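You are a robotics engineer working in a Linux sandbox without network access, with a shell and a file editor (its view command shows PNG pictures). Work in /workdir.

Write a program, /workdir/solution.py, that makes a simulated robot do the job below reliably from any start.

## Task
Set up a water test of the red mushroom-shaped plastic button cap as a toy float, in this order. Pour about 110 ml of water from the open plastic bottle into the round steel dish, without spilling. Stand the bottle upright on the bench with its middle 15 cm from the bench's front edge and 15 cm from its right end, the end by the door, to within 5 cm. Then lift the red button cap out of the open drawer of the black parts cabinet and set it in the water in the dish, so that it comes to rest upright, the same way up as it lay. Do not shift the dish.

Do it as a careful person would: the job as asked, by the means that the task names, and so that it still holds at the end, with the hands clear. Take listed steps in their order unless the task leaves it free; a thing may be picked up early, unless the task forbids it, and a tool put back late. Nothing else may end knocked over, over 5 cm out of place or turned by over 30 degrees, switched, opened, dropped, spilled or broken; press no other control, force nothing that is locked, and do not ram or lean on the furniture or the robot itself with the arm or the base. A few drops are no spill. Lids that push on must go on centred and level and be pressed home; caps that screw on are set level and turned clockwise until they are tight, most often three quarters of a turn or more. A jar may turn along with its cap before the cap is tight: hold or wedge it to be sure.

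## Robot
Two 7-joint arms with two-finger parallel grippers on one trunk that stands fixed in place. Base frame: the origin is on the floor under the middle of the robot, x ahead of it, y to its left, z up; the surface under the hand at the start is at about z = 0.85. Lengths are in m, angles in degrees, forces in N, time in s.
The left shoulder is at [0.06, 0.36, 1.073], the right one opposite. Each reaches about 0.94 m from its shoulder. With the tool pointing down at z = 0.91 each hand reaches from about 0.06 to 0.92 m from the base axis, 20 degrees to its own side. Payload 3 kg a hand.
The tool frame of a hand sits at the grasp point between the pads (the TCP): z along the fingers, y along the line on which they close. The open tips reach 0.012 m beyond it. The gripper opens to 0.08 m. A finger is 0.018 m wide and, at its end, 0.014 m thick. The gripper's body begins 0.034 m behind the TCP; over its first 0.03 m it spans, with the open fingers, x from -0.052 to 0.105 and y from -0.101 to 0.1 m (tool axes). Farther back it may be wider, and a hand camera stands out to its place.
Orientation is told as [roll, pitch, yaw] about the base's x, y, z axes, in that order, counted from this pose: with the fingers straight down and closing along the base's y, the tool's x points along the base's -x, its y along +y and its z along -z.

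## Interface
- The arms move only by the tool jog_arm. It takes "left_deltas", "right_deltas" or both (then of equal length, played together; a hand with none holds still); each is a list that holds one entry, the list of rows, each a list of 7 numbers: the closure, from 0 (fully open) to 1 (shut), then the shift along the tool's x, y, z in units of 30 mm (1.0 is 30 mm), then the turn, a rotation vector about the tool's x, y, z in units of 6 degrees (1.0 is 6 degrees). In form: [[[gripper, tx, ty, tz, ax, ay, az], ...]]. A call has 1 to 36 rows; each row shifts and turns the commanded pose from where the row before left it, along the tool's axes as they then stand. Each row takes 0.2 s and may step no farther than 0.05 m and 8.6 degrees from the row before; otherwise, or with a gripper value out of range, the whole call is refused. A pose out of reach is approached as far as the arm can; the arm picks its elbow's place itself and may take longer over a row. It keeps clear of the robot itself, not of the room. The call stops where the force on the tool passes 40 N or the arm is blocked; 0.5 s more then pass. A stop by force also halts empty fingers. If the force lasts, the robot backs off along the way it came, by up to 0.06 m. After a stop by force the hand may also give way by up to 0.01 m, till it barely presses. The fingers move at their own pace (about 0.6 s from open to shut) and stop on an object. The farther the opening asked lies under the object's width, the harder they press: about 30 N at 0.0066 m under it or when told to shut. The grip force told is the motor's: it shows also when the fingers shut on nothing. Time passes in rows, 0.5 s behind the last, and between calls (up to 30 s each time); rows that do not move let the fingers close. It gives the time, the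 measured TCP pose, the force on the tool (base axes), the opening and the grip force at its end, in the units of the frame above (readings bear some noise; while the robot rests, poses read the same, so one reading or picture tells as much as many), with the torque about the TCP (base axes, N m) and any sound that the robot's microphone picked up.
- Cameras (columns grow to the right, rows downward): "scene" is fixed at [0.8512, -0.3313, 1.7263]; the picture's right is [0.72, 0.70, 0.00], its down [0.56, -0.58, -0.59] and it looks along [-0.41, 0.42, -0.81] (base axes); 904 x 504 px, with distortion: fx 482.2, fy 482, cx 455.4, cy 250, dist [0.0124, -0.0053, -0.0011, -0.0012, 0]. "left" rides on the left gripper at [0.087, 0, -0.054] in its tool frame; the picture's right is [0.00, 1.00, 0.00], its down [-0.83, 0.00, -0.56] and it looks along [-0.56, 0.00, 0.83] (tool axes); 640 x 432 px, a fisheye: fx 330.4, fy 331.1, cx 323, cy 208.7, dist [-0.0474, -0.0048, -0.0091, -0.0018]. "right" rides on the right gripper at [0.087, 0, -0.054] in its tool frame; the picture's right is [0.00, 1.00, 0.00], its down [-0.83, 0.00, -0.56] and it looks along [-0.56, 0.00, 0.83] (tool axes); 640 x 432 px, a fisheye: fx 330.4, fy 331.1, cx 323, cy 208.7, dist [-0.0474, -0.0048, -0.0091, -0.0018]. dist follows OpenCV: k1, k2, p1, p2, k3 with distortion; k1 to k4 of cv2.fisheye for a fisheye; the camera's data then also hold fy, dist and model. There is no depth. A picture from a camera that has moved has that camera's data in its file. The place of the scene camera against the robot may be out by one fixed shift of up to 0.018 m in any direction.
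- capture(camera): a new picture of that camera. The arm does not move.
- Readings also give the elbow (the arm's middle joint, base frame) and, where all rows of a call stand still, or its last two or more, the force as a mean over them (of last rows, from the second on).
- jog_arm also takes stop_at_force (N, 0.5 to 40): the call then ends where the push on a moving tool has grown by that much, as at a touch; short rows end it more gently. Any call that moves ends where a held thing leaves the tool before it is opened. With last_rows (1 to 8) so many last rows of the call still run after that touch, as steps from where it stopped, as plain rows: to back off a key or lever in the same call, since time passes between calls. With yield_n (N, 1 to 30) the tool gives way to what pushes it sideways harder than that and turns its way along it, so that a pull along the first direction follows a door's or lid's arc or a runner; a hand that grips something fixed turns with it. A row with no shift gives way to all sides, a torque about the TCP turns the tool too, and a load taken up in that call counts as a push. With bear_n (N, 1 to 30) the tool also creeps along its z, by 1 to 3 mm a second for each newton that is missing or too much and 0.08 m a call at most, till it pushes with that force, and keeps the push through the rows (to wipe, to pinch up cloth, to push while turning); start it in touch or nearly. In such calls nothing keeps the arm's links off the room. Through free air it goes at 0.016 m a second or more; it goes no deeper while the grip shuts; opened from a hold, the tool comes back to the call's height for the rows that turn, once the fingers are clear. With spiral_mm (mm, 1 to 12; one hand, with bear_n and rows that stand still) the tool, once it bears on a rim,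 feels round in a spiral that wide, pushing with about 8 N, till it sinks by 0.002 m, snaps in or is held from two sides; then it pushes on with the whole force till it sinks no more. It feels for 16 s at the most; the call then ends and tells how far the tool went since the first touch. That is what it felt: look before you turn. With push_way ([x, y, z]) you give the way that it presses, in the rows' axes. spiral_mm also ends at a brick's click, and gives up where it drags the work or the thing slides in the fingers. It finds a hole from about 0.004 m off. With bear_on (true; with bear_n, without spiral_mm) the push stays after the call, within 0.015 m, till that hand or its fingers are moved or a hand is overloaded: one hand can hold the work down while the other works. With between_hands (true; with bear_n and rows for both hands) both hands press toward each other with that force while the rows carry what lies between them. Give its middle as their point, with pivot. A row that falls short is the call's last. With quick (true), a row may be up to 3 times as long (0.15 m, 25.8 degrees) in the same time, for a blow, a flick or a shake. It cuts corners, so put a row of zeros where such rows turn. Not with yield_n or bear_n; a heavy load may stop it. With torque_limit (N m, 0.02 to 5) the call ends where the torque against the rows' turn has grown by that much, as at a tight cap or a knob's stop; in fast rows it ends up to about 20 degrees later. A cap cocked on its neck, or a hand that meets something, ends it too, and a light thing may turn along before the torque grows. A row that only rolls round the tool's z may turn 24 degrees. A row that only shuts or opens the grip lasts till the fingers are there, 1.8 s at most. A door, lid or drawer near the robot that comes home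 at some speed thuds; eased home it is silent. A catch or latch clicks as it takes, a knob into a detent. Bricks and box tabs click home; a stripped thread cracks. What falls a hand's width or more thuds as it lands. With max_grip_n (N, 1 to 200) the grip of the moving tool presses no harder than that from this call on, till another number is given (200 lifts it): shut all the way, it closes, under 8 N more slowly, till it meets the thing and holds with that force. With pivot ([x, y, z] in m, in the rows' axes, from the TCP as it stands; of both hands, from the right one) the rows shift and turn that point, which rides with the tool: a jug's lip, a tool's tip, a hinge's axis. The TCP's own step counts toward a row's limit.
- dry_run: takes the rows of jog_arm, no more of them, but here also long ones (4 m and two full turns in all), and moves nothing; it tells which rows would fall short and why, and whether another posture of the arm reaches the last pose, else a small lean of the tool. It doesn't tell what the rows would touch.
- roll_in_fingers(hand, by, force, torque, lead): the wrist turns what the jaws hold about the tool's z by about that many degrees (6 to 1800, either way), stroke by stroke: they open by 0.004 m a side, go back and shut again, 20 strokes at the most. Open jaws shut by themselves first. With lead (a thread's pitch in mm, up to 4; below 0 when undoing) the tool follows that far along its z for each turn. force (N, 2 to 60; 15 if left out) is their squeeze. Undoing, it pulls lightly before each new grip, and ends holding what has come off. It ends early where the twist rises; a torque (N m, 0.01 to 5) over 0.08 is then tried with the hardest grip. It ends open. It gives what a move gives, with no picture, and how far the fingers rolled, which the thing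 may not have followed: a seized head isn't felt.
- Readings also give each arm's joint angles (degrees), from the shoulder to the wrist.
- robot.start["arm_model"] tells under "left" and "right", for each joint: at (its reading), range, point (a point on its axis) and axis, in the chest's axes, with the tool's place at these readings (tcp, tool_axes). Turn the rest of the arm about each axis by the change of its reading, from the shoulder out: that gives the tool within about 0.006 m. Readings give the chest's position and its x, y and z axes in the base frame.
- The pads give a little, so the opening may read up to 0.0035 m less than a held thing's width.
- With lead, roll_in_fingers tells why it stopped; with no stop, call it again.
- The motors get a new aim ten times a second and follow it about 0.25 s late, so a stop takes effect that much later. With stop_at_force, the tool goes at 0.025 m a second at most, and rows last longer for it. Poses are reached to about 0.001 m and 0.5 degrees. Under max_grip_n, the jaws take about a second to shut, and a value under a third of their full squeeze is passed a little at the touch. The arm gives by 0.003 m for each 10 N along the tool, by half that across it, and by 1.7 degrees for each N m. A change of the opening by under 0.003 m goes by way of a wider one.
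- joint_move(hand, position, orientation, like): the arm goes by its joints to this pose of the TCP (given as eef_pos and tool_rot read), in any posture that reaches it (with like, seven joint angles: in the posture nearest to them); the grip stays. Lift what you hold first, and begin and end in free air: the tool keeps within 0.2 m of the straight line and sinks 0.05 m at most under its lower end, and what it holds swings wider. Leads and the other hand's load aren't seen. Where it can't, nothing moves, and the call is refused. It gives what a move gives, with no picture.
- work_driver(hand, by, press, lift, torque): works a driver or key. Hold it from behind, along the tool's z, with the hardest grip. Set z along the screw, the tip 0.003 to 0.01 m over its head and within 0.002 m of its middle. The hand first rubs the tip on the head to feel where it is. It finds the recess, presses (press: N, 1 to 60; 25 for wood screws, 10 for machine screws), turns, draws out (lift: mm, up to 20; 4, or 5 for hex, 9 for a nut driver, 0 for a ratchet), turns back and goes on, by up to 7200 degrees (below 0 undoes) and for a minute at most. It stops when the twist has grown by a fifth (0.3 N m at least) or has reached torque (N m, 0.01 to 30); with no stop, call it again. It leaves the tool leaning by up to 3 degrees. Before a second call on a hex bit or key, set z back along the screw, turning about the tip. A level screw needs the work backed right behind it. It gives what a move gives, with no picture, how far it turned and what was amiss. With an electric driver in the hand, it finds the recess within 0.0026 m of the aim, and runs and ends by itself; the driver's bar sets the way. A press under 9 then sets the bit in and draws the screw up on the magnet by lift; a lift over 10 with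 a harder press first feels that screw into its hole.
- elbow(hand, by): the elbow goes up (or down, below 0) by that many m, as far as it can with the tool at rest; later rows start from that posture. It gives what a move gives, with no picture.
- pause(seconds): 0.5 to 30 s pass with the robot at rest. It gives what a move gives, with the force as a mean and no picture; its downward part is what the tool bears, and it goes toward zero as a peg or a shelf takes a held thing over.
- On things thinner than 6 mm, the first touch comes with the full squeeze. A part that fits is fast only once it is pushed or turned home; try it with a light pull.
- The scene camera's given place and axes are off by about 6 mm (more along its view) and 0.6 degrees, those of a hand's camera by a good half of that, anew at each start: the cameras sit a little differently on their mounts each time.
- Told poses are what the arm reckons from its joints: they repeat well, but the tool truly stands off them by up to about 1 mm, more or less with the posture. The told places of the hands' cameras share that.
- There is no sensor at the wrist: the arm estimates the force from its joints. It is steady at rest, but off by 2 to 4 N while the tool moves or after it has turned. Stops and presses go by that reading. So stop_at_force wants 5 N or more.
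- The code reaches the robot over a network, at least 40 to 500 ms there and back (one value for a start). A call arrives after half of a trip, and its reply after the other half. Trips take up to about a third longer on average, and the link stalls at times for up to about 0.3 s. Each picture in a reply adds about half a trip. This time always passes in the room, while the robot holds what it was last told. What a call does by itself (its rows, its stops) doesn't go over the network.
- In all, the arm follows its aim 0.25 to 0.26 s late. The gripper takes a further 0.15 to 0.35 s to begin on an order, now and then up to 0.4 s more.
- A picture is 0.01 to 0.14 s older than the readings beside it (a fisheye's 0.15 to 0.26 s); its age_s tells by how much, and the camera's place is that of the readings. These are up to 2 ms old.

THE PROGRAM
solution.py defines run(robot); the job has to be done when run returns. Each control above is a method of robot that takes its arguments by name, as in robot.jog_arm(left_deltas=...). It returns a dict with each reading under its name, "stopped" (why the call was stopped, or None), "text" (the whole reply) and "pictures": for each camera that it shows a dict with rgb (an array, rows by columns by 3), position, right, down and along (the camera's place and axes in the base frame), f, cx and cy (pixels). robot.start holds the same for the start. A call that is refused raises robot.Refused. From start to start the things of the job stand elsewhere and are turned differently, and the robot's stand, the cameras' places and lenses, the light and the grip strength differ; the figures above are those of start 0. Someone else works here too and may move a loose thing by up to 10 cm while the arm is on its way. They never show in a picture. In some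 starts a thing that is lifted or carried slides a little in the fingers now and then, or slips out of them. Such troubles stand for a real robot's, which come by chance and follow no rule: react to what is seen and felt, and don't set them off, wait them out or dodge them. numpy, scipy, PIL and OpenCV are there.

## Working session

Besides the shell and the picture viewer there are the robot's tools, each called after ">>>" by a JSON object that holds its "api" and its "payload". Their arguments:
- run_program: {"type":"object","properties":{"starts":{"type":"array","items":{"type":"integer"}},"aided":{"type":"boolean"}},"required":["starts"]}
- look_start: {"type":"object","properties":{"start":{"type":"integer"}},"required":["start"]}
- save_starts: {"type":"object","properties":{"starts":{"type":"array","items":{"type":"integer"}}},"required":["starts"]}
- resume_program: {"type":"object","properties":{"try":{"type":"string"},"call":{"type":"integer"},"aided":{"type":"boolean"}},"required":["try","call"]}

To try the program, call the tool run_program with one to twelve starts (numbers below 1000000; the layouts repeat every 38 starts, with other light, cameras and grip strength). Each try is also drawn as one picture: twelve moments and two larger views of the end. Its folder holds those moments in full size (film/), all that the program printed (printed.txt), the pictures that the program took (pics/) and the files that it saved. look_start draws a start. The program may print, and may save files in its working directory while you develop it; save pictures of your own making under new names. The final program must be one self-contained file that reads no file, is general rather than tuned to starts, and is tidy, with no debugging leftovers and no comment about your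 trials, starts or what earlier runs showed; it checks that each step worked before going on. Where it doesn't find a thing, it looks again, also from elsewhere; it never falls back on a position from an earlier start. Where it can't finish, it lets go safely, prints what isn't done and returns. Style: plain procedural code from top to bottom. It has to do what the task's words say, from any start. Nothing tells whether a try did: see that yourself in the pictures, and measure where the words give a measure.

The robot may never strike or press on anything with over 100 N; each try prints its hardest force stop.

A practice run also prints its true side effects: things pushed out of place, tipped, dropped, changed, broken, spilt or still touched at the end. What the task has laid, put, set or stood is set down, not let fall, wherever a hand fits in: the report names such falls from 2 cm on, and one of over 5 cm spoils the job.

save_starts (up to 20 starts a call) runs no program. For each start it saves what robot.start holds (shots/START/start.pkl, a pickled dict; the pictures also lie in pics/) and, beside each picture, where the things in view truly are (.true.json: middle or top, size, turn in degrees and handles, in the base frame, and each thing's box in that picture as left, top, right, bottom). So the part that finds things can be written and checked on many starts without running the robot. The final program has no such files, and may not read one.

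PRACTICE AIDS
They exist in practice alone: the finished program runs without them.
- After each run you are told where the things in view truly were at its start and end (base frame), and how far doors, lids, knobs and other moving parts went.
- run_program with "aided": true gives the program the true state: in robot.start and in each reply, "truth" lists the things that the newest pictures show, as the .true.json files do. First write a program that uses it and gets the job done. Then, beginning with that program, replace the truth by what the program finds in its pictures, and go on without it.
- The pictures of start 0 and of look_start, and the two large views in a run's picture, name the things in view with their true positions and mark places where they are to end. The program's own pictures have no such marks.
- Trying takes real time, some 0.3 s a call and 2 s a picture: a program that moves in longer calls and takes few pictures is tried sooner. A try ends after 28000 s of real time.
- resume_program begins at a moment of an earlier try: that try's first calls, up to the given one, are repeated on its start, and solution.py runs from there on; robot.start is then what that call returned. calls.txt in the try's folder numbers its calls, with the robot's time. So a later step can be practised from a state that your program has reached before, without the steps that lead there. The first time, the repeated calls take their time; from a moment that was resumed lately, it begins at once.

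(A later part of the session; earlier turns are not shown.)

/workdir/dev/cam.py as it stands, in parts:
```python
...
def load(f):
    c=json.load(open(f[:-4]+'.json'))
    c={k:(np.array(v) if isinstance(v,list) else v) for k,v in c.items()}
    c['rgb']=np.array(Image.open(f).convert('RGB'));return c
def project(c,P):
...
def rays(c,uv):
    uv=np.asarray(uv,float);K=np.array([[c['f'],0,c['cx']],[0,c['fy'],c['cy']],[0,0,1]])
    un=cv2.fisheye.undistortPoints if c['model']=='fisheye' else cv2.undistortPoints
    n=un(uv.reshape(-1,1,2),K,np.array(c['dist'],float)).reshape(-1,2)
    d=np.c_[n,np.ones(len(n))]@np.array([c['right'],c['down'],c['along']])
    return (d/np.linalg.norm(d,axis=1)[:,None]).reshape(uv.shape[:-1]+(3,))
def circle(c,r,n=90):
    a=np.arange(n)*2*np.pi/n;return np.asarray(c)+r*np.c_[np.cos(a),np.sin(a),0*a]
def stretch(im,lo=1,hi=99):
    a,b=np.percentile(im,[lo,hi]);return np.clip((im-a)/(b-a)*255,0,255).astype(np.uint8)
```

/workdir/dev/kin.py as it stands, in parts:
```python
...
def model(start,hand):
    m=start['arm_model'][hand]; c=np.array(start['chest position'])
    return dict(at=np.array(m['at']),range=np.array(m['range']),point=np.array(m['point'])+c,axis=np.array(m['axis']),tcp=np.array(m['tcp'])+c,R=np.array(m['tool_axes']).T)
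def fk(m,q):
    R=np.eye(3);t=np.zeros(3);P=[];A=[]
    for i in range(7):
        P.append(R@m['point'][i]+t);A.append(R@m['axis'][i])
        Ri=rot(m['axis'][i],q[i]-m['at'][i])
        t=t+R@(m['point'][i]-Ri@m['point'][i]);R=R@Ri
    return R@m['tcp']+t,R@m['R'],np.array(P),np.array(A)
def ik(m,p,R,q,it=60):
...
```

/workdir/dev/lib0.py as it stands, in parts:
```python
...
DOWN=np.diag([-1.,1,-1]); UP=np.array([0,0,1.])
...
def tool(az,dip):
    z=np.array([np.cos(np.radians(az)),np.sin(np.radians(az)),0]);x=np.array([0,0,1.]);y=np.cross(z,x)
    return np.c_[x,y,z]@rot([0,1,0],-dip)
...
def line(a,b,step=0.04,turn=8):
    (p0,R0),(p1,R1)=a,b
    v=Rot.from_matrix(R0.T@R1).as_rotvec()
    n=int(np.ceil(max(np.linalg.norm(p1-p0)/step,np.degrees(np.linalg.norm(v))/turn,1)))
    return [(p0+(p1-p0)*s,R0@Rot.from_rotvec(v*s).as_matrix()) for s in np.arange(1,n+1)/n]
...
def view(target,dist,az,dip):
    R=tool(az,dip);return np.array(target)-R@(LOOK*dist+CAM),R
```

View /workdir/tmp/m.png

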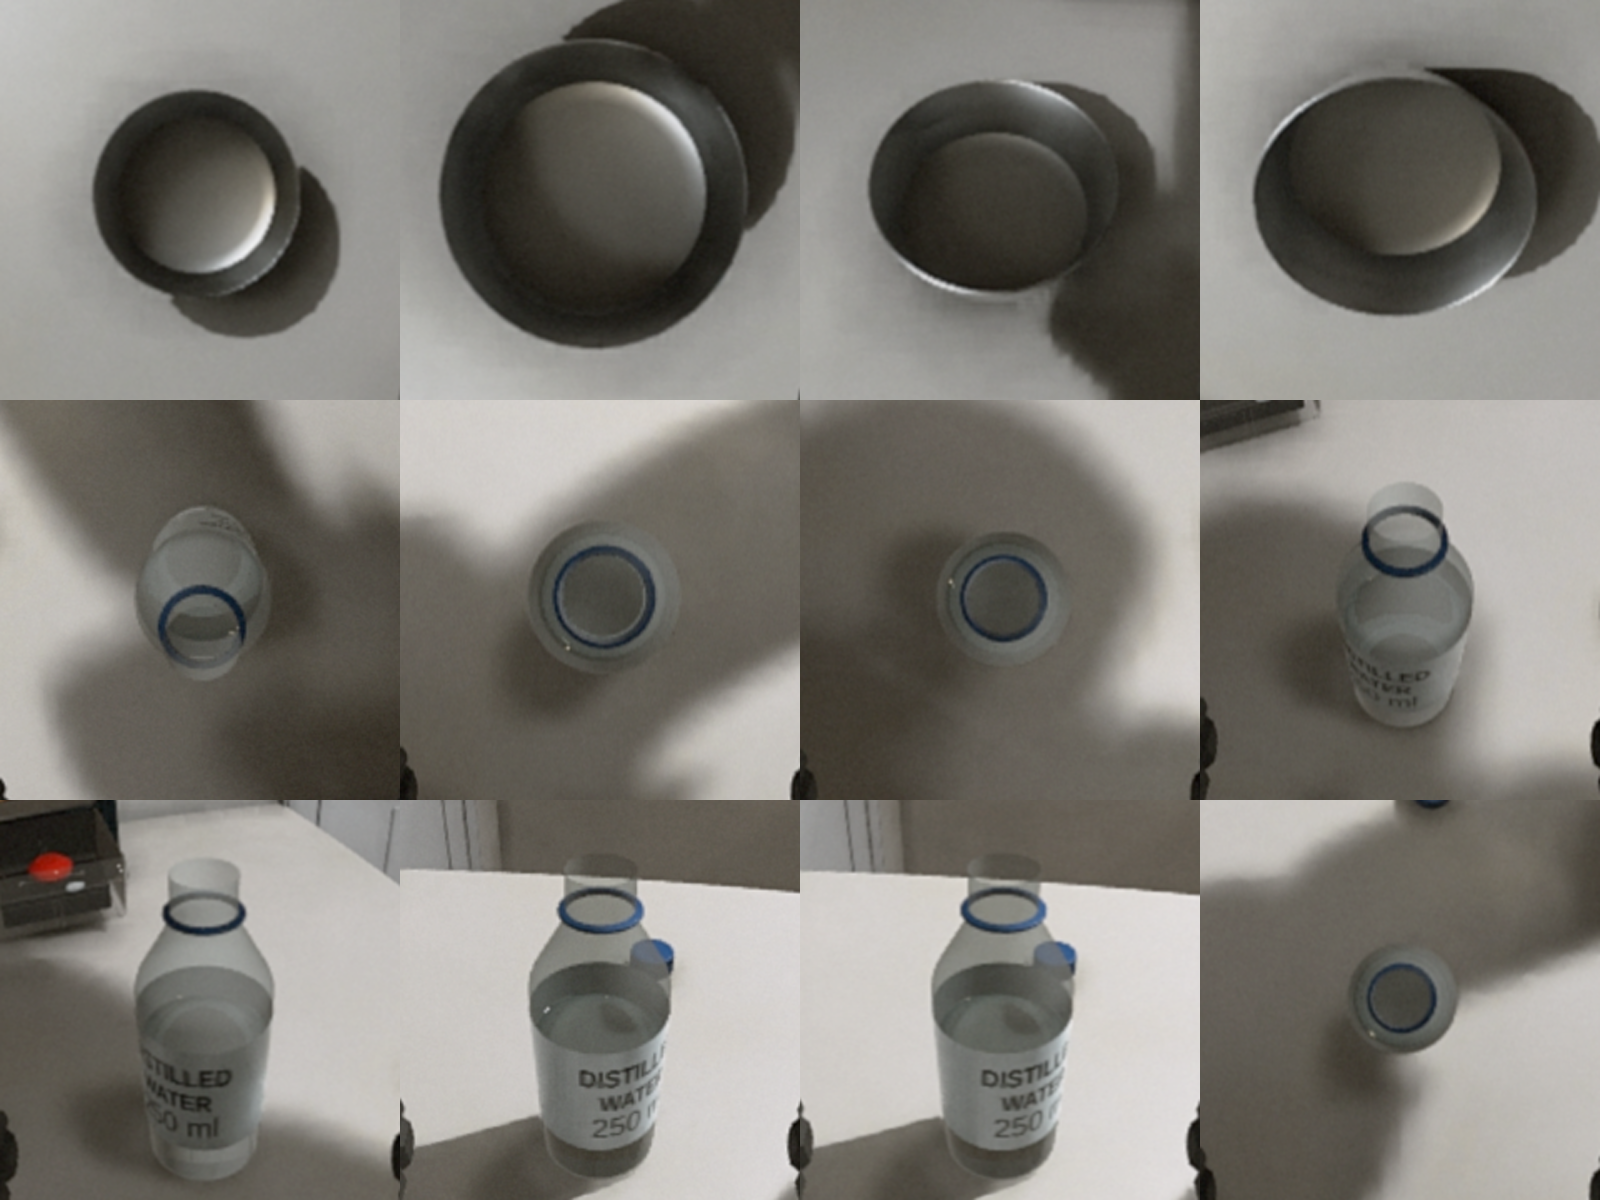

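```bash
cd /workdir; cat >> dev/cam.py <<'E'
from scipy.optimize import least_squares
from scipy.spatial.transform import Rotation as Rot
def sample(im,uv):
    return ndi.map_coordinates(im,[uv[...,1],uv[...,0]],order=1,mode='nearest')
def mounted(c,x):
    A=np.array([c['right'],c['down'],c['along']]);B=Rot.from_rotvec(x[3:6]).as_matrix().T@A
    return dict(c,position=c['position']+x[:3]@A,right=B[0],down=B[1],along=B[2])
def on_plane(c,uv,z):
    d=rays(c,uv);return c['position']+d*((z-c['position'][2])/d[...,2])[...,None]
def radial(c,im,ctr,r,w,n=72,m=41):
    a=np.arange(n)*2*np.pi/n;rr=r+np.linspace(-w,w,m)
    P=np.asarray(ctr)+rr[None,:,None]*np.c_[np.cos(a),np.sin(a),0*a][:,None]
    uv=project(c,P);return uv,sample(im,uv)
E
python3 - <<'E'
import sys;sys.path.insert(0,'/workdir/dev')
from cam import *
P='/workdir/runs/006_start16/pics/'
def fit(files,feat,pick,g0,ws,fixz=False):
    C=[load(P+f+'.png') for f in files];F=[feat(c) for c in C]
    x=np.r_[np.zeros(6),g0]
    for w in ws:
        U=[]
        for c,f in zip(C,F):
            uv,v=radial(mounted(c,x),f,x[6:9],x[9],w);k=pick(v);U.append(uv[np.arange(len(k)),k])
        def res(x):
            r=[(np.linalg.norm(on_plane(mounted(c,x),u,x[8])[:,:2]-x[6:8],axis=1)-x[9])/0.0005 for c,u in zip(C,U)]
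            return np.r_[np.concatenate(r),x[:3]/0.003,x[3:6]/0.005,(x[8]-g0[2])*1e4*fixz*np.ones(20)]
        s=least_squares(res,x,loss='soft_l1',x_scale=0.001);x=s.x
    print('cam mm',x[:3]*1000,'deg',np.degrees(x[3:6]),'geo',np.round(x[6:],5).tolist(),'med res mm',np.median(np.abs(s.fun))*0.5)
    return x,C
lg=lambda c,ch:np.log(cv2.GaussianBlur(c['rgb'].astype(np.float32),(0,0),0.7)[...,ch]+8)
x,C=fit([f+'_right' for f in ['015','018','020','022','025','027','032']],lambda c:lg(c,2)-2*lg(c,0),lambda v:ndi.gaussian_filter1d(v,3,axis=1).argmax(1),[0.571,-0.073,0.99,0.0145],[0.006,0.004,0.003])
xd,Cd=fit([f+'_left' for f in ['002','004','007','009','012']],lambda c:lg(c,1),lambda v:np.abs(np.gradient(v,axis=1)).argmax(1),[0.472,0.322,0.885,0.05],[0.008,0.004,0.003])
for c in Cd[:3]:
    uv,v=radial(mounted(c,xd),lg(c,1),[*xd[6:8],0.851],0.041,0.006,m=61)
    print('floor r',np.median(0.035+0.0002*np.abs(np.gradient(v,axis=1)).argmax(1)))
# rectified side view of the bottle
out=[]
for c in [C[4],C[5]]:
    c=mounted(c,x);im=cv2.resize(stretch(c['rgb'].astype(float)**0.6),None,fx=5,fy=5,interpolation=cv2.INTER_CUBIC)
    for z,r in [(0,0.026),(0.005,0.029),(0.025,0.029),(0.095,0.029),(0.105,0.029),(0.158,0.013),(0.08,0.028)]:
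        for u in project(c,circle([*x[6:8],0.85+z],r,60)): cv2.circle(im,tuple(((u+0.5)*5).astype(int)),1,(255,0,0) if z!=0.08 else (0,255,0),-1)
    u,v=(project(c,[*x[6:8],0.935])*5).astype(int);out.append(im[v-530:v+530,u-280:u+280])
Image.fromarray(np.hstack(out)).save('/workdir/tmp/m.png')
E
```

```text
cam mm [-2.1207  2.4799  0.2076] deg [0.4909 0.2694 0.2994] geo [0.57093, -0.07338, 0.99097, 0.01447] med res mm 0.25637823588232045
cam mm [ 0.0905  2.3821 -2.772 ] deg [0.0019 0.3308 0.8263] geo [0.47135, 0.32268, 0.88452, 0.05157] med res mm 0.32547577001625083
floor r 0.0436
floor r 0.04340000000000001
floor r 0.0432
```

View /workdir/tmp/m.png

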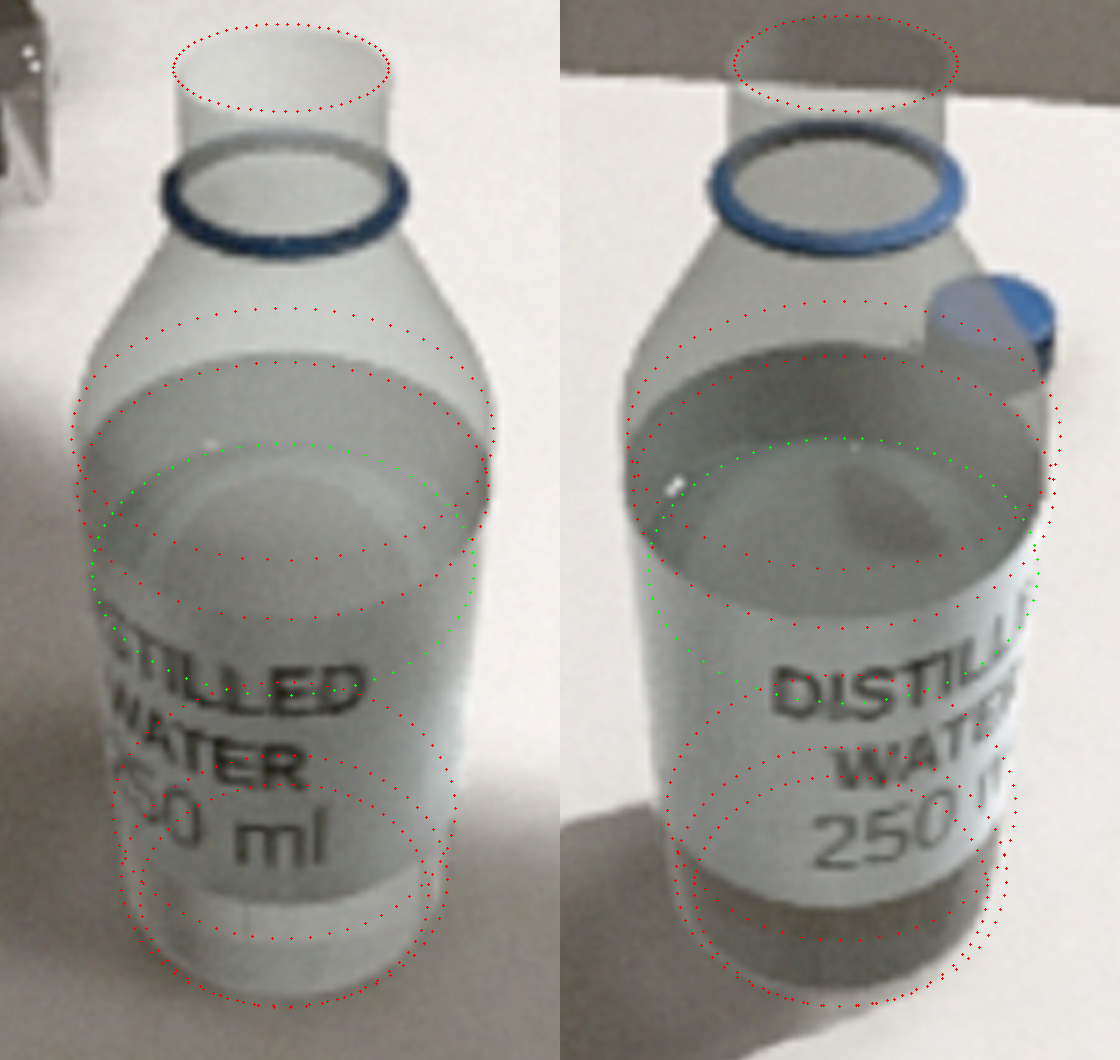

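```bash
cd /workdir; grep -h "right t" runs/004_start11/printed.txt runs/005_start11/printed.txt | sed 's/ t .* q / /; s/ F .*//' | tr '\n' ';'; echo; grep -h " t " runs/006_start16/printed.txt | sed 's/ t .* q / /; s/ F .*//' | tr '\n' ';'; echo; python3 - <<'E'
import sys;sys.path.insert(0,'/workdir/dev')
from kin import *
from lib0 import line,view,UP,DOWN
np.set_printoptions(precision=1,suppress=True)
def sim(m,q,targets):
    for p,R in targets:
        a=fk(m,q)[:2]
        for pp,RR in line(a,(np.array(p),R),0.01,2): q,ok=ik(m,pp,RR,q)
        print(q,ok,end=';')
    print()
s=pickle.load(open('/workdir/shots/11/start.pkl','rb'));m=model(s,'right')
R=tool(-90,10);f=tool(-90,0)[:,2];g=np.array([0.475,-0.158,0.93])-0.003*R[:,2]
lip=tool(0,10).T@np.array([0.013,0,0.078])+[0,0,0.003];L=np.array([0.43,0.212,0.85])
at=lambda t,h:(L+h*UP-tool(0,10+t)@lip,tool(0,10+t))
sim(m,m['at'],[(g-0.06*f+0.2*UP,tool(-90,90)),(g-0.06*f+0.2*UP,R),(g-0.06*f,R),(g,R),(g+0.05*UP,R),at(0,0.23),at(60,0.113),at(83,0.065),at(0,0.208)])
s=pickle.load(open('/workdir/shots/16/start.pkl','rb'));m=model(s,'right');b=np.array([0.571,-0.073,0.85])
sim(m,m['at'],[view(b+h*UP,dist,az,dip) for az,dip,dist,h in [(180,75,0.2,0.14),(-90,56,0.17,0.14),(-20,56,0.2,0.14),(-20,20,0.2,0.14),(-20,0,0.22,0.12)]])
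m=model(s,'left');d=np.array([0.472,0.322,0.88])
sim(m,m['at'],[view(d,dist,az,dip) for az,dip,dist in [(180,56,0.3),(90,56,0.2),(30,56,0.25),(90,25,0.25),(150,90,0.22)]]+[([0.35,0.55,1.25],DOWN)])
E
```

```text
yaw right [21.1, -12.0, 10.6, 123.1, 2.4, 68.7, -59.3];high right [35.9, 24.1, 19.7, 93.6, -53.7, 132.1, -40.0];low right [36.3, 41.0, 17.4, 96.1, -49.3, 119.5, -23.7];in right [31.9, 34.5, 16.5, 107.6, -50.4, 113.5, -22.4];grip right [31.9, 34.5, 16.5, 107.5, -50.4, 113.5, -22.5];lift right [31.8, 28.8, 17.0, 108.5, -50.4, 116.2, -26.3];carry right [46.6, 28.5, 29.7, 111.4, -104.3, 80.9, -45.4];60 right [25.0, 30.8, 45.9, 108.6, -53.0, 53.2, -80.4];66 right [22.7, 33.3, 47.6, 107.9, -48.2, 52.5, -84.1];72 right [20.9, 36.4, 48.9, 106.4, -44.1, 52.9, -88.2];76 right [19.5, 38.0, 50.3, 105.3, -41.0, 53.9, -91.1];80 right [17.7, 39.2, 52.2, 103.9, -37.1, 55.8, -94.2];83 right [16.6, 40.2, 53.4, 102.7, -34.8, 57.3, -96.3];back right [48.3, 30.8, 27.8, 110.9, -104.9, 81.1, -43.8];
d left [0.4, 5.3, 3.4, 107.5, 1.9, 101.2, 3.6];d left [10.0, -7.5, 12.7, 141.2, -33.4, 64.5, -47.9];d left [16.1, -37.1, -3.4, 165.8, -46.5, 34.2, -101.8];d left [13.4, 14.8, 28.6, 121.8, -48.0, 100.9, -29.0];d left [-1.3, -24.5, 4.4, 153.9, 2.5, 50.4, -28.8];park left [-19.7, -37.8, -9.3, 126.9, -5.5, 90.6, -27.1];b right [15.9, 15.4, 12.7, 91.8, 3.6, 86.6, 28.2];b right [24.2, 25.8, 21.6, 85.0, -32.5, 96.4, -40.8];b right [15.5, -6.8, 22.4, 128.5, -38.0, 45.1, -97.3];b right [17.5, -3.5, 35.8, 138.0, -84.9, 62.9, -48.8];b right [24.4, 12.7, 39.6, 139.8, -100.1, 93.6, -31.0];b right [53.2, 81.4, 18.5, 22.1, -92.5, 141.5, -69.9];b right [53.2, 81.3, 18.5, 22.2, -92.6, 141.4, -69.9];b right [4.6, 33.7, 54.8, 73.3, -47.2, 114.0, -37.0];c right [-5.2, 33.8, 46.2, 77.2, -34.2, 68.0, 43.7];c right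 [1.6, 51.3, 36.9, 70.0, -45.9, 53.4, 46.5];c right [4.3, 59.9, 36.1, 60.6, -48.4, 54.0, 45.2];l left [-9.0, -3.9, 9.7, 104.2, 0.6, 79.9, 0.6];l left [-4.5, 18.0, 22.8, 114.8, 60.0, 26.8, -95.0];
[ 21.2 -11.9  10.6 122.9   2.3  68.9 -59.3] True;[ 36.3  24.4  19.3  93.3 -53.7 132.3 -40.1] True;[ 36.1  41.2  17.6  95.9 -49.4 119.5 -23.3] True;[ 31.3  34.5  17.  107.5 -50.7 113.6 -22.5] True;[ 31.1  28.9  17.7 108.4 -50.7 116.4 -26.3] True;[  46.4   28.8   29.9  111.2 -104.5   81.2  -45.7] True;[ 24.5  30.9  46.4 108.7 -53.2  53.1 -80. ] True;[ 16.2  40.5  53.9 102.7 -35.   57.6 -96.3] True;[  48.3   30.9   27.8  110.8 -105.2   81.3  -43.7] True;
[15.8 15.1 12.6 92.1  3.8 86.3 27.7] True;[ 24.1  26.3  21.7  84.4 -32.6  96.9 -40.5] True;[ 15.2  -6.8  22.7 128.4 -37.8  45.2 -97.6] True;[ 16.9  -3.7  36.2 138.3 -85.6  62.6 -48.4] True;[ 24.   12.8  40.1 139.6 -99.8  93.7 -31.3] True;
[  0.4   5.4   3.5 107.4   1.9 101.1   3.8] True;[  9.9  -7.4  12.7 141.  -33.1  64.6 -48.3] True;[  15.9  -37.2   -2.9  166.   -47.    34.1 -101. ] True;[ 13.6  14.6  28.3 121.9 -47.9 100.6 -29.2] True;[ -1.2 -24.6   4.3 153.9   2.3  50.7 -28.8] True;[-18.9 -37.9  -9.7 127.2  -5.9  90.4 -26.6] True;
```

```bash
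cd /workdir; mkdir -p src; cat > src/a_head.py <<'E'
"""Pour water into the dish, stand the bottle by the bench's corner, float the button cap.

A pose is [x, y, z, heading, dip]: the TCP, the compass direction in which the fingers
lean and their angle under the level (degrees), with the camera on top. Headings are not
wrapped, so they also tell which way round the wrist is wound.
"""
import cv2
import numpy as np
from scipy import ndimage
from scipy.optimize import least_squares
from scipy.spatial.transform import Rotation

UP = np.array([0.0, 0.0, 1.0])

# The job.
POUR_ML = 110.0
GOAL_FROM_EDGES = 0.15
BENCH_Z = 0.85

# Shapes of the things (m).
BOTTLE_RADIUS = 0.029
BOTTLE_HEIGHT = 0.158
MOUTH_RADIUS = 0.013
RING_RADIUS = 0.0145
RING_HEIGHT = 0.141
DISH_RADIUS = 0.0516
DISH_FLOOR_RADIUS = 0.0434
DISH_HEIGHT = 0.0347
LID_RADIUS = 0.016
LID_HEIGHT = 0.016
CAP_RADIUS = 0.019
CAP_HEIGHT = 0.019

# The hand: its camera, and balls (x, y, z, radius) that cover it, in tool axes.
CAMERA_PLACE = np.array([0.087, 0.0, -0.054])
CAMERA_SIGHT = np.array([-0.56, 0.0, 0.828])
HAND_BALLS = np.array(
    [[0, y, -0.055, 0.023] for y in (-0.08, -0.04, 0, 0.04, 0.08)]
    + [[0, y, -0.085, 0.028] for y in (-0.075, -0.035, 0.035, 0.075)]
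    + [[0, y, -0.125, 0.028] for y in (-0.062, 0.062)]
    + [[-0.036, 0, -0.074, 0.02], [-0.036, 0, -0.094, 0.02], [0.087, 0, -0.054, 0.02],
       [0, 0, -0.14, 0.045], [0, 0, -0.19, 0.047], [0, 0, -0.235, 0.05]])
FULL_OPENING = 0.08

# How the bottle is held: height of the grasp, dip of the fingers, its axis beyond the TCP.
GRASP_HEIGHT = 0.08
GRASP_DIP = 10.0
GRASP_DEPTH = 0.004
E
cat > src/b_geom.py <<'E'


# ---------------------------------------------------------------- geometry

def unit(v):
    return v / np.linalg.norm(v, axis=-1, keepdims=True)


def compass(heading):
    a = np.radians(heading)
    return np.stack([np.cos(a), np.sin(a), np.zeros_like(a)], -1)


def tool_axes(pose):
    """Rotation matrices (columns x, y, z) of one pose or of an array of poses."""
    ahead = compass(pose[..., 3])
    dip = np.radians(pose[..., 4])[..., None]
    x = np.sin(dip) * ahead + np.cos(dip) * UP
    z = np.cos(dip) * ahead - np.sin(dip) * UP
    return np.stack([x, np.cross(z, x), z], -1)


def pose_with(tool_point, place, heading, dip):
    """The pose that brings a point given in tool axes to a place."""
    pose = np.array([*place, heading, dip], float)
    pose[:3] -= tool_axes(pose) @ tool_point
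    return pose


def view_pose(target, distance, heading, dip):
    return pose_with(CAMERA_PLACE + distance * CAMERA_SIGHT, target, heading, dip)


def shifted(pose, shift):
    return pose + np.r_[shift, 0.0, 0.0]


def raised(pose, z):
    return shifted(pose, max(0.0, z - pose[2]) * UP)


# ---------------------------------------------------------------- planning

def arm_model(start, hand):
    told = start["arm_model"][hand]
    chest, axes = np.array(start["chest position"]), np.array(start["chest axes"])
    return dict(at=np.array(told["at"]), range=np.array(told["range"]),
                point=np.array(told["point"]) @ axes + chest,
                axis=unit(np.array(told["axis"]) @ axes),
                tcp=np.array(told["tcp"]) @ axes + chest,
                tool=Rotation.from_matrix((np.array(told["tool_axes"]) @ axes).T).as_matrix())


def forward(arm, joints):
    """TCP, tool axes, joint points and joint axes for each row of joint angles."""
    turn = np.tile(np.eye(3), (len(joints), 1, 1))
    shift = np.zeros((len(joints), 3))
    points, axes = [], []
    for i, (point, axis) in enumerate(zip(arm["point"], arm["axis"])):
        points.append(turn @ point + shift)
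        axes.append(turn @ axis)
        change = np.outer(joints[:, i] - arm["at"][i], axis)
        turn = turn @ Rotation.from_rotvec(change, degrees=True).as_matrix()
        shift = points[-1] - turn @ point
    return turn @ arm["tcp"] + shift, turn @ arm["tool"], np.stack(points, 1), np.stack(axes, 1)


def step_joints(arm, joints, poses):
    """The least change of the joints that reaches nearby poses, and the distance left."""
    wanted = tool_axes(poses)
    for _ in range(4):
        tcp, tool, points, axes = forward(arm, joints)
        twist = Rotation.from_matrix(wanted @ tool.transpose(0, 2, 1)).as_rotvec()
        error = np.hstack([poses[:, :3] - tcp, 0.3 * twist])
        rates = np.concatenate([np.cross(axes, tcp[:, None] - points), 0.3 * axes], 2)
        square = rates.transpose(0, 2, 1) @ rates + 5e-5 * np.eye(6)
        change = np.degrees(rates @ np.linalg.solve(square, error[..., None]))[..., 0]
        joints = np.clip(joints + np.clip(change, -15, 15), *arm["range"].T)
    return joints, np.linalg.norm(error, axis=1)


def arm_balls(arm, joints, tool_balls):
    """Centres and radii of balls that cover the tool, then the wrist and the forearm."""
    tcp, tool, points, axes = forward(arm, joints)
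    wrist, elbow = points[:, 4], points[:, 3]
    links = [wrist, wrist + 0.08 * axes[:, 5], (wrist + points[:, 6]) / 2]
    links += [wrist + s * (elbow - wrist) for s in (0.3, 0.55, 0.8, 1.0)]
    on_tool = tcp[:, None] + tool_balls[:, :3] @ tool.transpose(0, 2, 1)
    return (np.concatenate([on_tool, np.stack(links, 1)], 1),
            np.r_[tool_balls[:, 3], 0.056, 0.054, 0.05, 0.07, 0.07, 0.08, 0.09])


def gap_to_post(points, foot, radius, height):
    side = np.linalg.norm(points[..., :2] - foot[:2], axis=-1) - radius
    above = points[..., 2] - foot[2] - height
    return np.hypot(np.maximum(side, 0), np.maximum(above, 0))


def gap_to_box(points, low, high):
    return np.linalg.norm(np.maximum(np.maximum(low - points, points - high), 0), axis=-1)


def clearance(job, hand, joints, load, ignore):
    """Least distance of the arm and its load from the room, for each row of joints."""
    centres, radii = arm_balls(job["arm"][hand], joints, np.vstack([load, HAND_BALLS]))
    other = "left" if hand == "right" else "right"
    others, other_radii = arm_balls(job["arm"][other], joint_angles(job, other)[None], HAND_BALLS)
    apart = np.linalg.norm(centres[:, :, None] - others[0], axis=-1) - other_radii
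    gap = apart.min(2) - 0.03
    for low, high in job["boxes"]:
        gap = np.minimum(gap, gap_to_box(centres, low, high))
    on_tool = slice(0, len(load) + len(HAND_BALLS))
    shoulder = job["arm"][hand]["point"][0]
    gap[:, on_tool] = np.minimum(gap[:, on_tool], gap_to_post(centres[:, on_tool], shoulder, 0.13, 0.2))
    bare = slice(len(load), None)
    gap[:, bare] = np.minimum(gap[:, bare], centres[:, bare, 2] - BENCH_Z)
    for name, radius, height in (("bottle", BOTTLE_RADIUS, BOTTLE_HEIGHT),
                                 ("dish", DISH_RADIUS, DISH_HEIGHT), ("lid", LID_RADIUS, LID_HEIGHT)):
        if job[name] is not None and name not in ignore:
            gap[:, bare] = np.minimum(gap[:, bare], gap_to_post(centres[:, bare], job[name], radius, height))
    return (gap - radii).min(1)


def rate_paths(job, hand, paths, load=(), ignore=None):
    """How safely the arm can follow each path: over 0 it can, at 1 it has room to spare.

    ignore maps a thing's name to the legs of the paths on which the hand may come close to it.
    """
    arm, paths = job["arm"][hand], np.array(paths)
    load = np.reshape(load, (-1, 4))
    joints = np.tile(joint_angles(job, hand), (len(paths), 1))
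    here = np.tile(job["pose"][hand], (len(paths), 1))
    worst = np.ones((len(paths), paths.shape[1]))
    for leg in range(paths.shape[1]):
        way = paths[:, leg] - here
        near = [name for name, legs in (ignore or {}).items() if leg in legs]
        steps = int(max(np.abs(way[:, :3]).max() / 0.025, np.abs(way[:, 3:]).max() / 6)) + 1
        for share in np.arange(1, steps + 1) / steps:
            joints, miss = step_joints(arm, joints, here + share * way)
            slack = np.minimum(joints - arm["range"][:, 0], arm["range"][:, 1] - joints).min(1)
            _, _, points, axes = forward(arm, joints)
            links = np.linalg.norm(points[:, [3, 4, 4]] - points[:, [0, 3, 0]], axis=-1)
            bend = np.linalg.norm(np.cross(axes[:, 4], axes[:, 6]), axis=1)
            worst[:, leg] = np.min([worst[:, leg], (slack - 2) / 15, 1.2 - miss / 0.002, bend / 0.3,
                                    0.3 + (links[:, 0] + links[:, 1] - links[:, 2]) / 0.03,
                                    clearance(job, hand, joints, load, near) / 0.025], axis=0)
        here = paths[:, leg]
    return worst.min(1) + 0.1 * (worst.mean(1) - 1) * (worst.min(1) > 0.1)


def best_path(job, hand, paths, load=(), ignore=None, costs=0.0):
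    """The safest of the paths, with a liking for little turning; None if none will do."""
    rating = rate_paths(job, hand, paths, load, ignore)
    turning = np.abs(np.array(paths)[:, -1, 3] - job["pose"][hand][3])
    best = np.argmax(np.where(rating > 0.1, rating - turning / 2000 - costs, -np.inf))
    job["rating"] = rating[best]  # DEV
    return list(paths[best]) if rating[best] > 0.1 else None


def headings(hand, step=10):
    """The headings that the wrist of a hand can be wound to."""
    return np.arange(-270.0, 91.0, step) * (1 if hand == "right" else -1)


def joint_angles(job, hand):
    return np.array(job["reply"][hand + "_joint angles"], float)
E
cat > dev/plan_test.py <<'E'
import pickle,json,time,sys
exec(open('/workdir/src/a_head.py').read()+open('/workdir/src/b_geom.py').read())
np.set_printoptions(precision=2,suppress=True,linewidth=200)
L=json.load(open('/workdir/layouts.json'))
def go(job,hand,path):
    q=joint_angles(job,hand)[None];here=job['pose'][hand]
    for p in path:
        for s in np.linspace(0,1,30): q,_=step_joints(job['arm'][hand],q,(here+s*(p-here))[None])
        here=p
    job['pose'][hand]=here;job['reply'][hand+'_joint angles']=q[0]
Rg=tool_axes(np.array([0,0,0,0,GRASP_DIP]))
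inhand=lambda r,h:Rg.T@np.array([r,0,h-GRASP_HEIGHT])+[0,0,GRASP_DEPTH]
load=[[*inhand(0,h),0.033] for h in (0.02,0.06,0.1,0.135)]
rng=np.random.default_rng(int(sys.argv[1]))
for n,l in L.items():
    s=pickle.load(open(f'/workdir/shots/{n}/start.pkl','rb'))
    cap=np.array([*l['cap'],0.907]);corner=np.array([*(cap[:2]-[0.597,0.341]),0.85])
    b=np.array([*l['bottle'],0.85]);d=np.array([*l['dish'],0.85]);goal=corner+[0.15,0.15,0];lid=corner+[0.32,0.14,0]
    if int(sys.argv[1]):
        while 1:
            b1=b+[*rng.uniform(-0.08,0.08,2),0];d1=d+[*rng.uniform(-0.05,0.05,2),0]
            if np.linalg.norm(b1-d1)>0.1 and np.linalg.norm(goal-d1)>0.1 and (b1-corner)[:2].min()>0.035 and (d1-corner)[:2].min()>0.05 and np.linalg.norm(b1-lid)>0.05 and b1[0]<cap[0]-0.1:break
        b,d=b1,d1
    job=dict(reply=s,arm={h:arm_model(s,h) for h in('left','right')},pose={h:np.r_[s[h+'_eef_pos'],a,90] for h,a in(('left',180),('right',-180))},bottle=b,dish=d,lid=lid,
      boxes=[(cap+[0.06,-0.075,-0.06],cap+[0.3,0.43,0.34]),(cap+[-0.058,-0.06,-0.06],cap+[0.07,0.06,0.012])])
    go(job,'left',[np.array([0.3,0.7,1.2,210,90])])
    t=time.time();out=[]
    P=[]
    for a in headings('right'):
        g=pose_with(inhand(0,0),b,a,GRASP_DIP);pre=shifted(g,-0.05*compass(a))
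        P.append([raised(pre,1.1),pre,g,shifted(g,0.07*UP)])
    p=best_path(job,'right',P,ignore={'bottle':[2,3]});out+=[p and p[-1][3],job['rating']]
    if p:
      go(job,'right',p);job['bottle']=None
      P=[]
      for a in headings('right'):
        lip=d-0.012*compass(a)
        P.append([pose_with(inhand(0.013,0.158),lip+h*UP,a,GRASP_DIP+t) for t,h in [(0,0.228),(30,0.2),(60,0.125),(78,0.075),(90,0.068),(60,0.125),(0,0.228)]])
      p=best_path(job,'right',P,load);out+=[p and p[-1][3],job['rating']]
    if p:
      go(job,'right',p)
      P=[]
      for a in headings('right'):
        g=pose_with(inhand(0,0),goal,a,GRASP_DIP);pre=shifted(g,-0.05*compass(a))
        P.append([shifted(g,0.07*UP),g,pre,raised(pre,1.1)])
      p=best_path(job,'right',P,load);out+=[p and p[-1][3],job['rating']]
    if not int(sys.argv[1]) or min(out[1::2])<0.7: print(n,b[:2],d[:2],np.array(out,float),'%.1fs'%(time.time()-t))
E
python3 dev/plan_test.py 0; for i in 1 2 3; do echo; python3 dev/plan_test.py $i; done
```

```text
0 [ 0.74 -0.12] [0.38 0.23] [  0.     0.89   0.     1.   -40.     1.  ] 1.5s
1 [ 0.35 -0.22] [0.48 0.32] [-180.    1. -230.    1. -230.    1.] 1.4s
2 [ 0.45 -0.11] [0.33 0.13] [-190.    1. -190.    1. -190.    1.] 1.4s
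3 [ 0.66 -0.15] [ 0.4  -0.05] [-240.    1. -230.    1. -230.    1.] 1.7s
4 [ 0.71 -0.11] [0.45 0.37] [-270.      1.       nan  -35.51] 1.2s
5 [ 0.32 -0.16] [0.41 0.04] [-180.    1. -180.    1. -180.    1.] 1.8s
6 [ 0.39 -0.18] [ 0.36 -0.04] [-180.    1. -180.    1. -180.    1.] 1.9s
7 [0.61 0.09] [ 0.39 -0.05] [-240.    1. -230.    1. -230.    1.] 1.9s
8 [ 0.65 -0.35] [0.4  0.06] [-250.    1. -220.    1. -220.    1.] 1.8s
9 [ 0.74 -0.09] [ 0.37 -0.07] [ -50.    1.  -50.    1. -100.    1.] 1.5s
10 [ 0.57 -0.05] [ 0.42 -0.09] [-220.    1. -220.    1. -220.    1.] 1.5s
11 [ 0.47 -0.16] [0.45 0.21] [-210.    1. -210.    1. -210.    1.] 1.6s
12 [ 0.48 -0.09] [0.34 0.08] [-190.    1. -190.    1. -190.    1.] 1.5s
13 [ 0.34 -0.1 ] [0.46 0.23] [-180.    1. -210.    1. -210.    1.] 1.6s
14 [ 0.4  -0.23] [0.32 0.06] [-180.    1. -180.    1. -180.    1.] 1.6s
15 [ 0.34 -0.15] [0.45 0.16] [-180.    1. -200.    1. -200.    1.] 1.9s
16 [ 0.57 -0.07] [0.47 0.32] [-220.      1.   -230.      0.99 -230.      1.  ] 2.0s
17 [ 0.44 -0.31] [0.35 0.27] [-180.    1. -200.    1. -200.    1.] 1.9s
18 [ 0.46 -0.18] [0.46 0.08] [-180.    1. -190.    1. -190.    1.] 1.7s
19 [ 0.36 -0.29] [0.35 0.29] [-180.    1. -200.    1. -200.    1.] 1.6s
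20 [ 0.77 -0.09] [0.43 0.02] [-260.    1. -230.    1. -230.    1.] 1.6s
21 [ 0.63 -0.22] [0.47 0.32] [-230.      1.   -230.      0.97 -230.      1.  ] 1.8s
22 [ 0.41 -0.06] [0.4  0.17] [-180.    1. -190.    1. -190.    1.] 1.6s
23 [ 0.63 -0.05] [0.38 0.25] [-240.    1. -220.    1. -220.    1.] 1.4s
24 [ 0.77 -0.11] [0.43 0.11] [-260.    1. -220.    1. -220.    1.] 1.3s
25 [0.67 0.12] [0.34 0.15] [-260.    1. -210.    1. -210.    1.] 1.3s
26 [0.73 0.01] [ 0.52 -0.03] [-40.   1. -40.   1. -40.   1.] 1.0s
27 [ 0.67 -0.11] [0.47 0.26] [-240.    1. -230.    1. -230.    1.] 1.3s
28 [ 0.68 -0.27] [0.5  0.17] [-260.    1. -230.    1. -230.    1.] 1.5s
29 [ 0.6  -0.01] [0.46 0.02] [-230.    1. -230.    1. -230.    1.] 1.3s
30 [ 0.44 -0.22] [0.56 0.16] [-180.    1. -230.    1. -230.    1.] 1.2s
31 [ 0.65 -0.13] [0.32 0.1 ] [-230.    1. -210.    1. -210.    1.] 1.3s
32 [ 0.49 -0.19] [0.36 0.11] [-180.      0.99 -180.      1.   -180.      1.  ] 1.6s
33 [ 0.36 -0.18] [ 0.47 -0.  ] [-180.    1. -190.    1. -190.    1.] 1.6s
34 [ 0.43 -0.02] [0.28 0.19] [-210.    1. -210.    1. -210.    1.] 1.8s
35 [ 0.31 -0.14] [0.35 0.27] [-180.    1. -200.    1. -200.    1.] 1.7s
36 [ 0.28 -0.11] [0.44 0.24] [-180.    1. -210.    1. -210.    1.] 1.6s
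37 [0.55 0.09] [0.39 0.19] [-230.    1. -220.    1. -220.    1.] 1.2s

0 [ 0.75 -0.05] [0.34 0.27] [-270.      0.55 -210.      1.   -210.      1.  ] 1.8s
21 [ 0.65 -0.24] [0.51 0.34] [-240.      1.       nan  -29.06] 1.1s

4 [ 0.68 -0.11] [0.48 0.4 ] [-260.      1.       nan  -76.26] 2.2s
16 [ 0.5  -0.11] [0.51 0.35] [-190.      1.       nan  -38.97] 0.8s
21 [ 0.68 -0.24] [0.52 0.33] [-240.      1.       nan  -29.83] 0.7s

4 [ 0.67 -0.09] [0.46 0.35] [-260.      1.   -230.      0.34 -230.      1.  ] 1.2s
21 [ 0.61 -0.24] [0.52 0.31] [-230.      1.   -240.      0.62 -240.      1.  ] 2.1s
```

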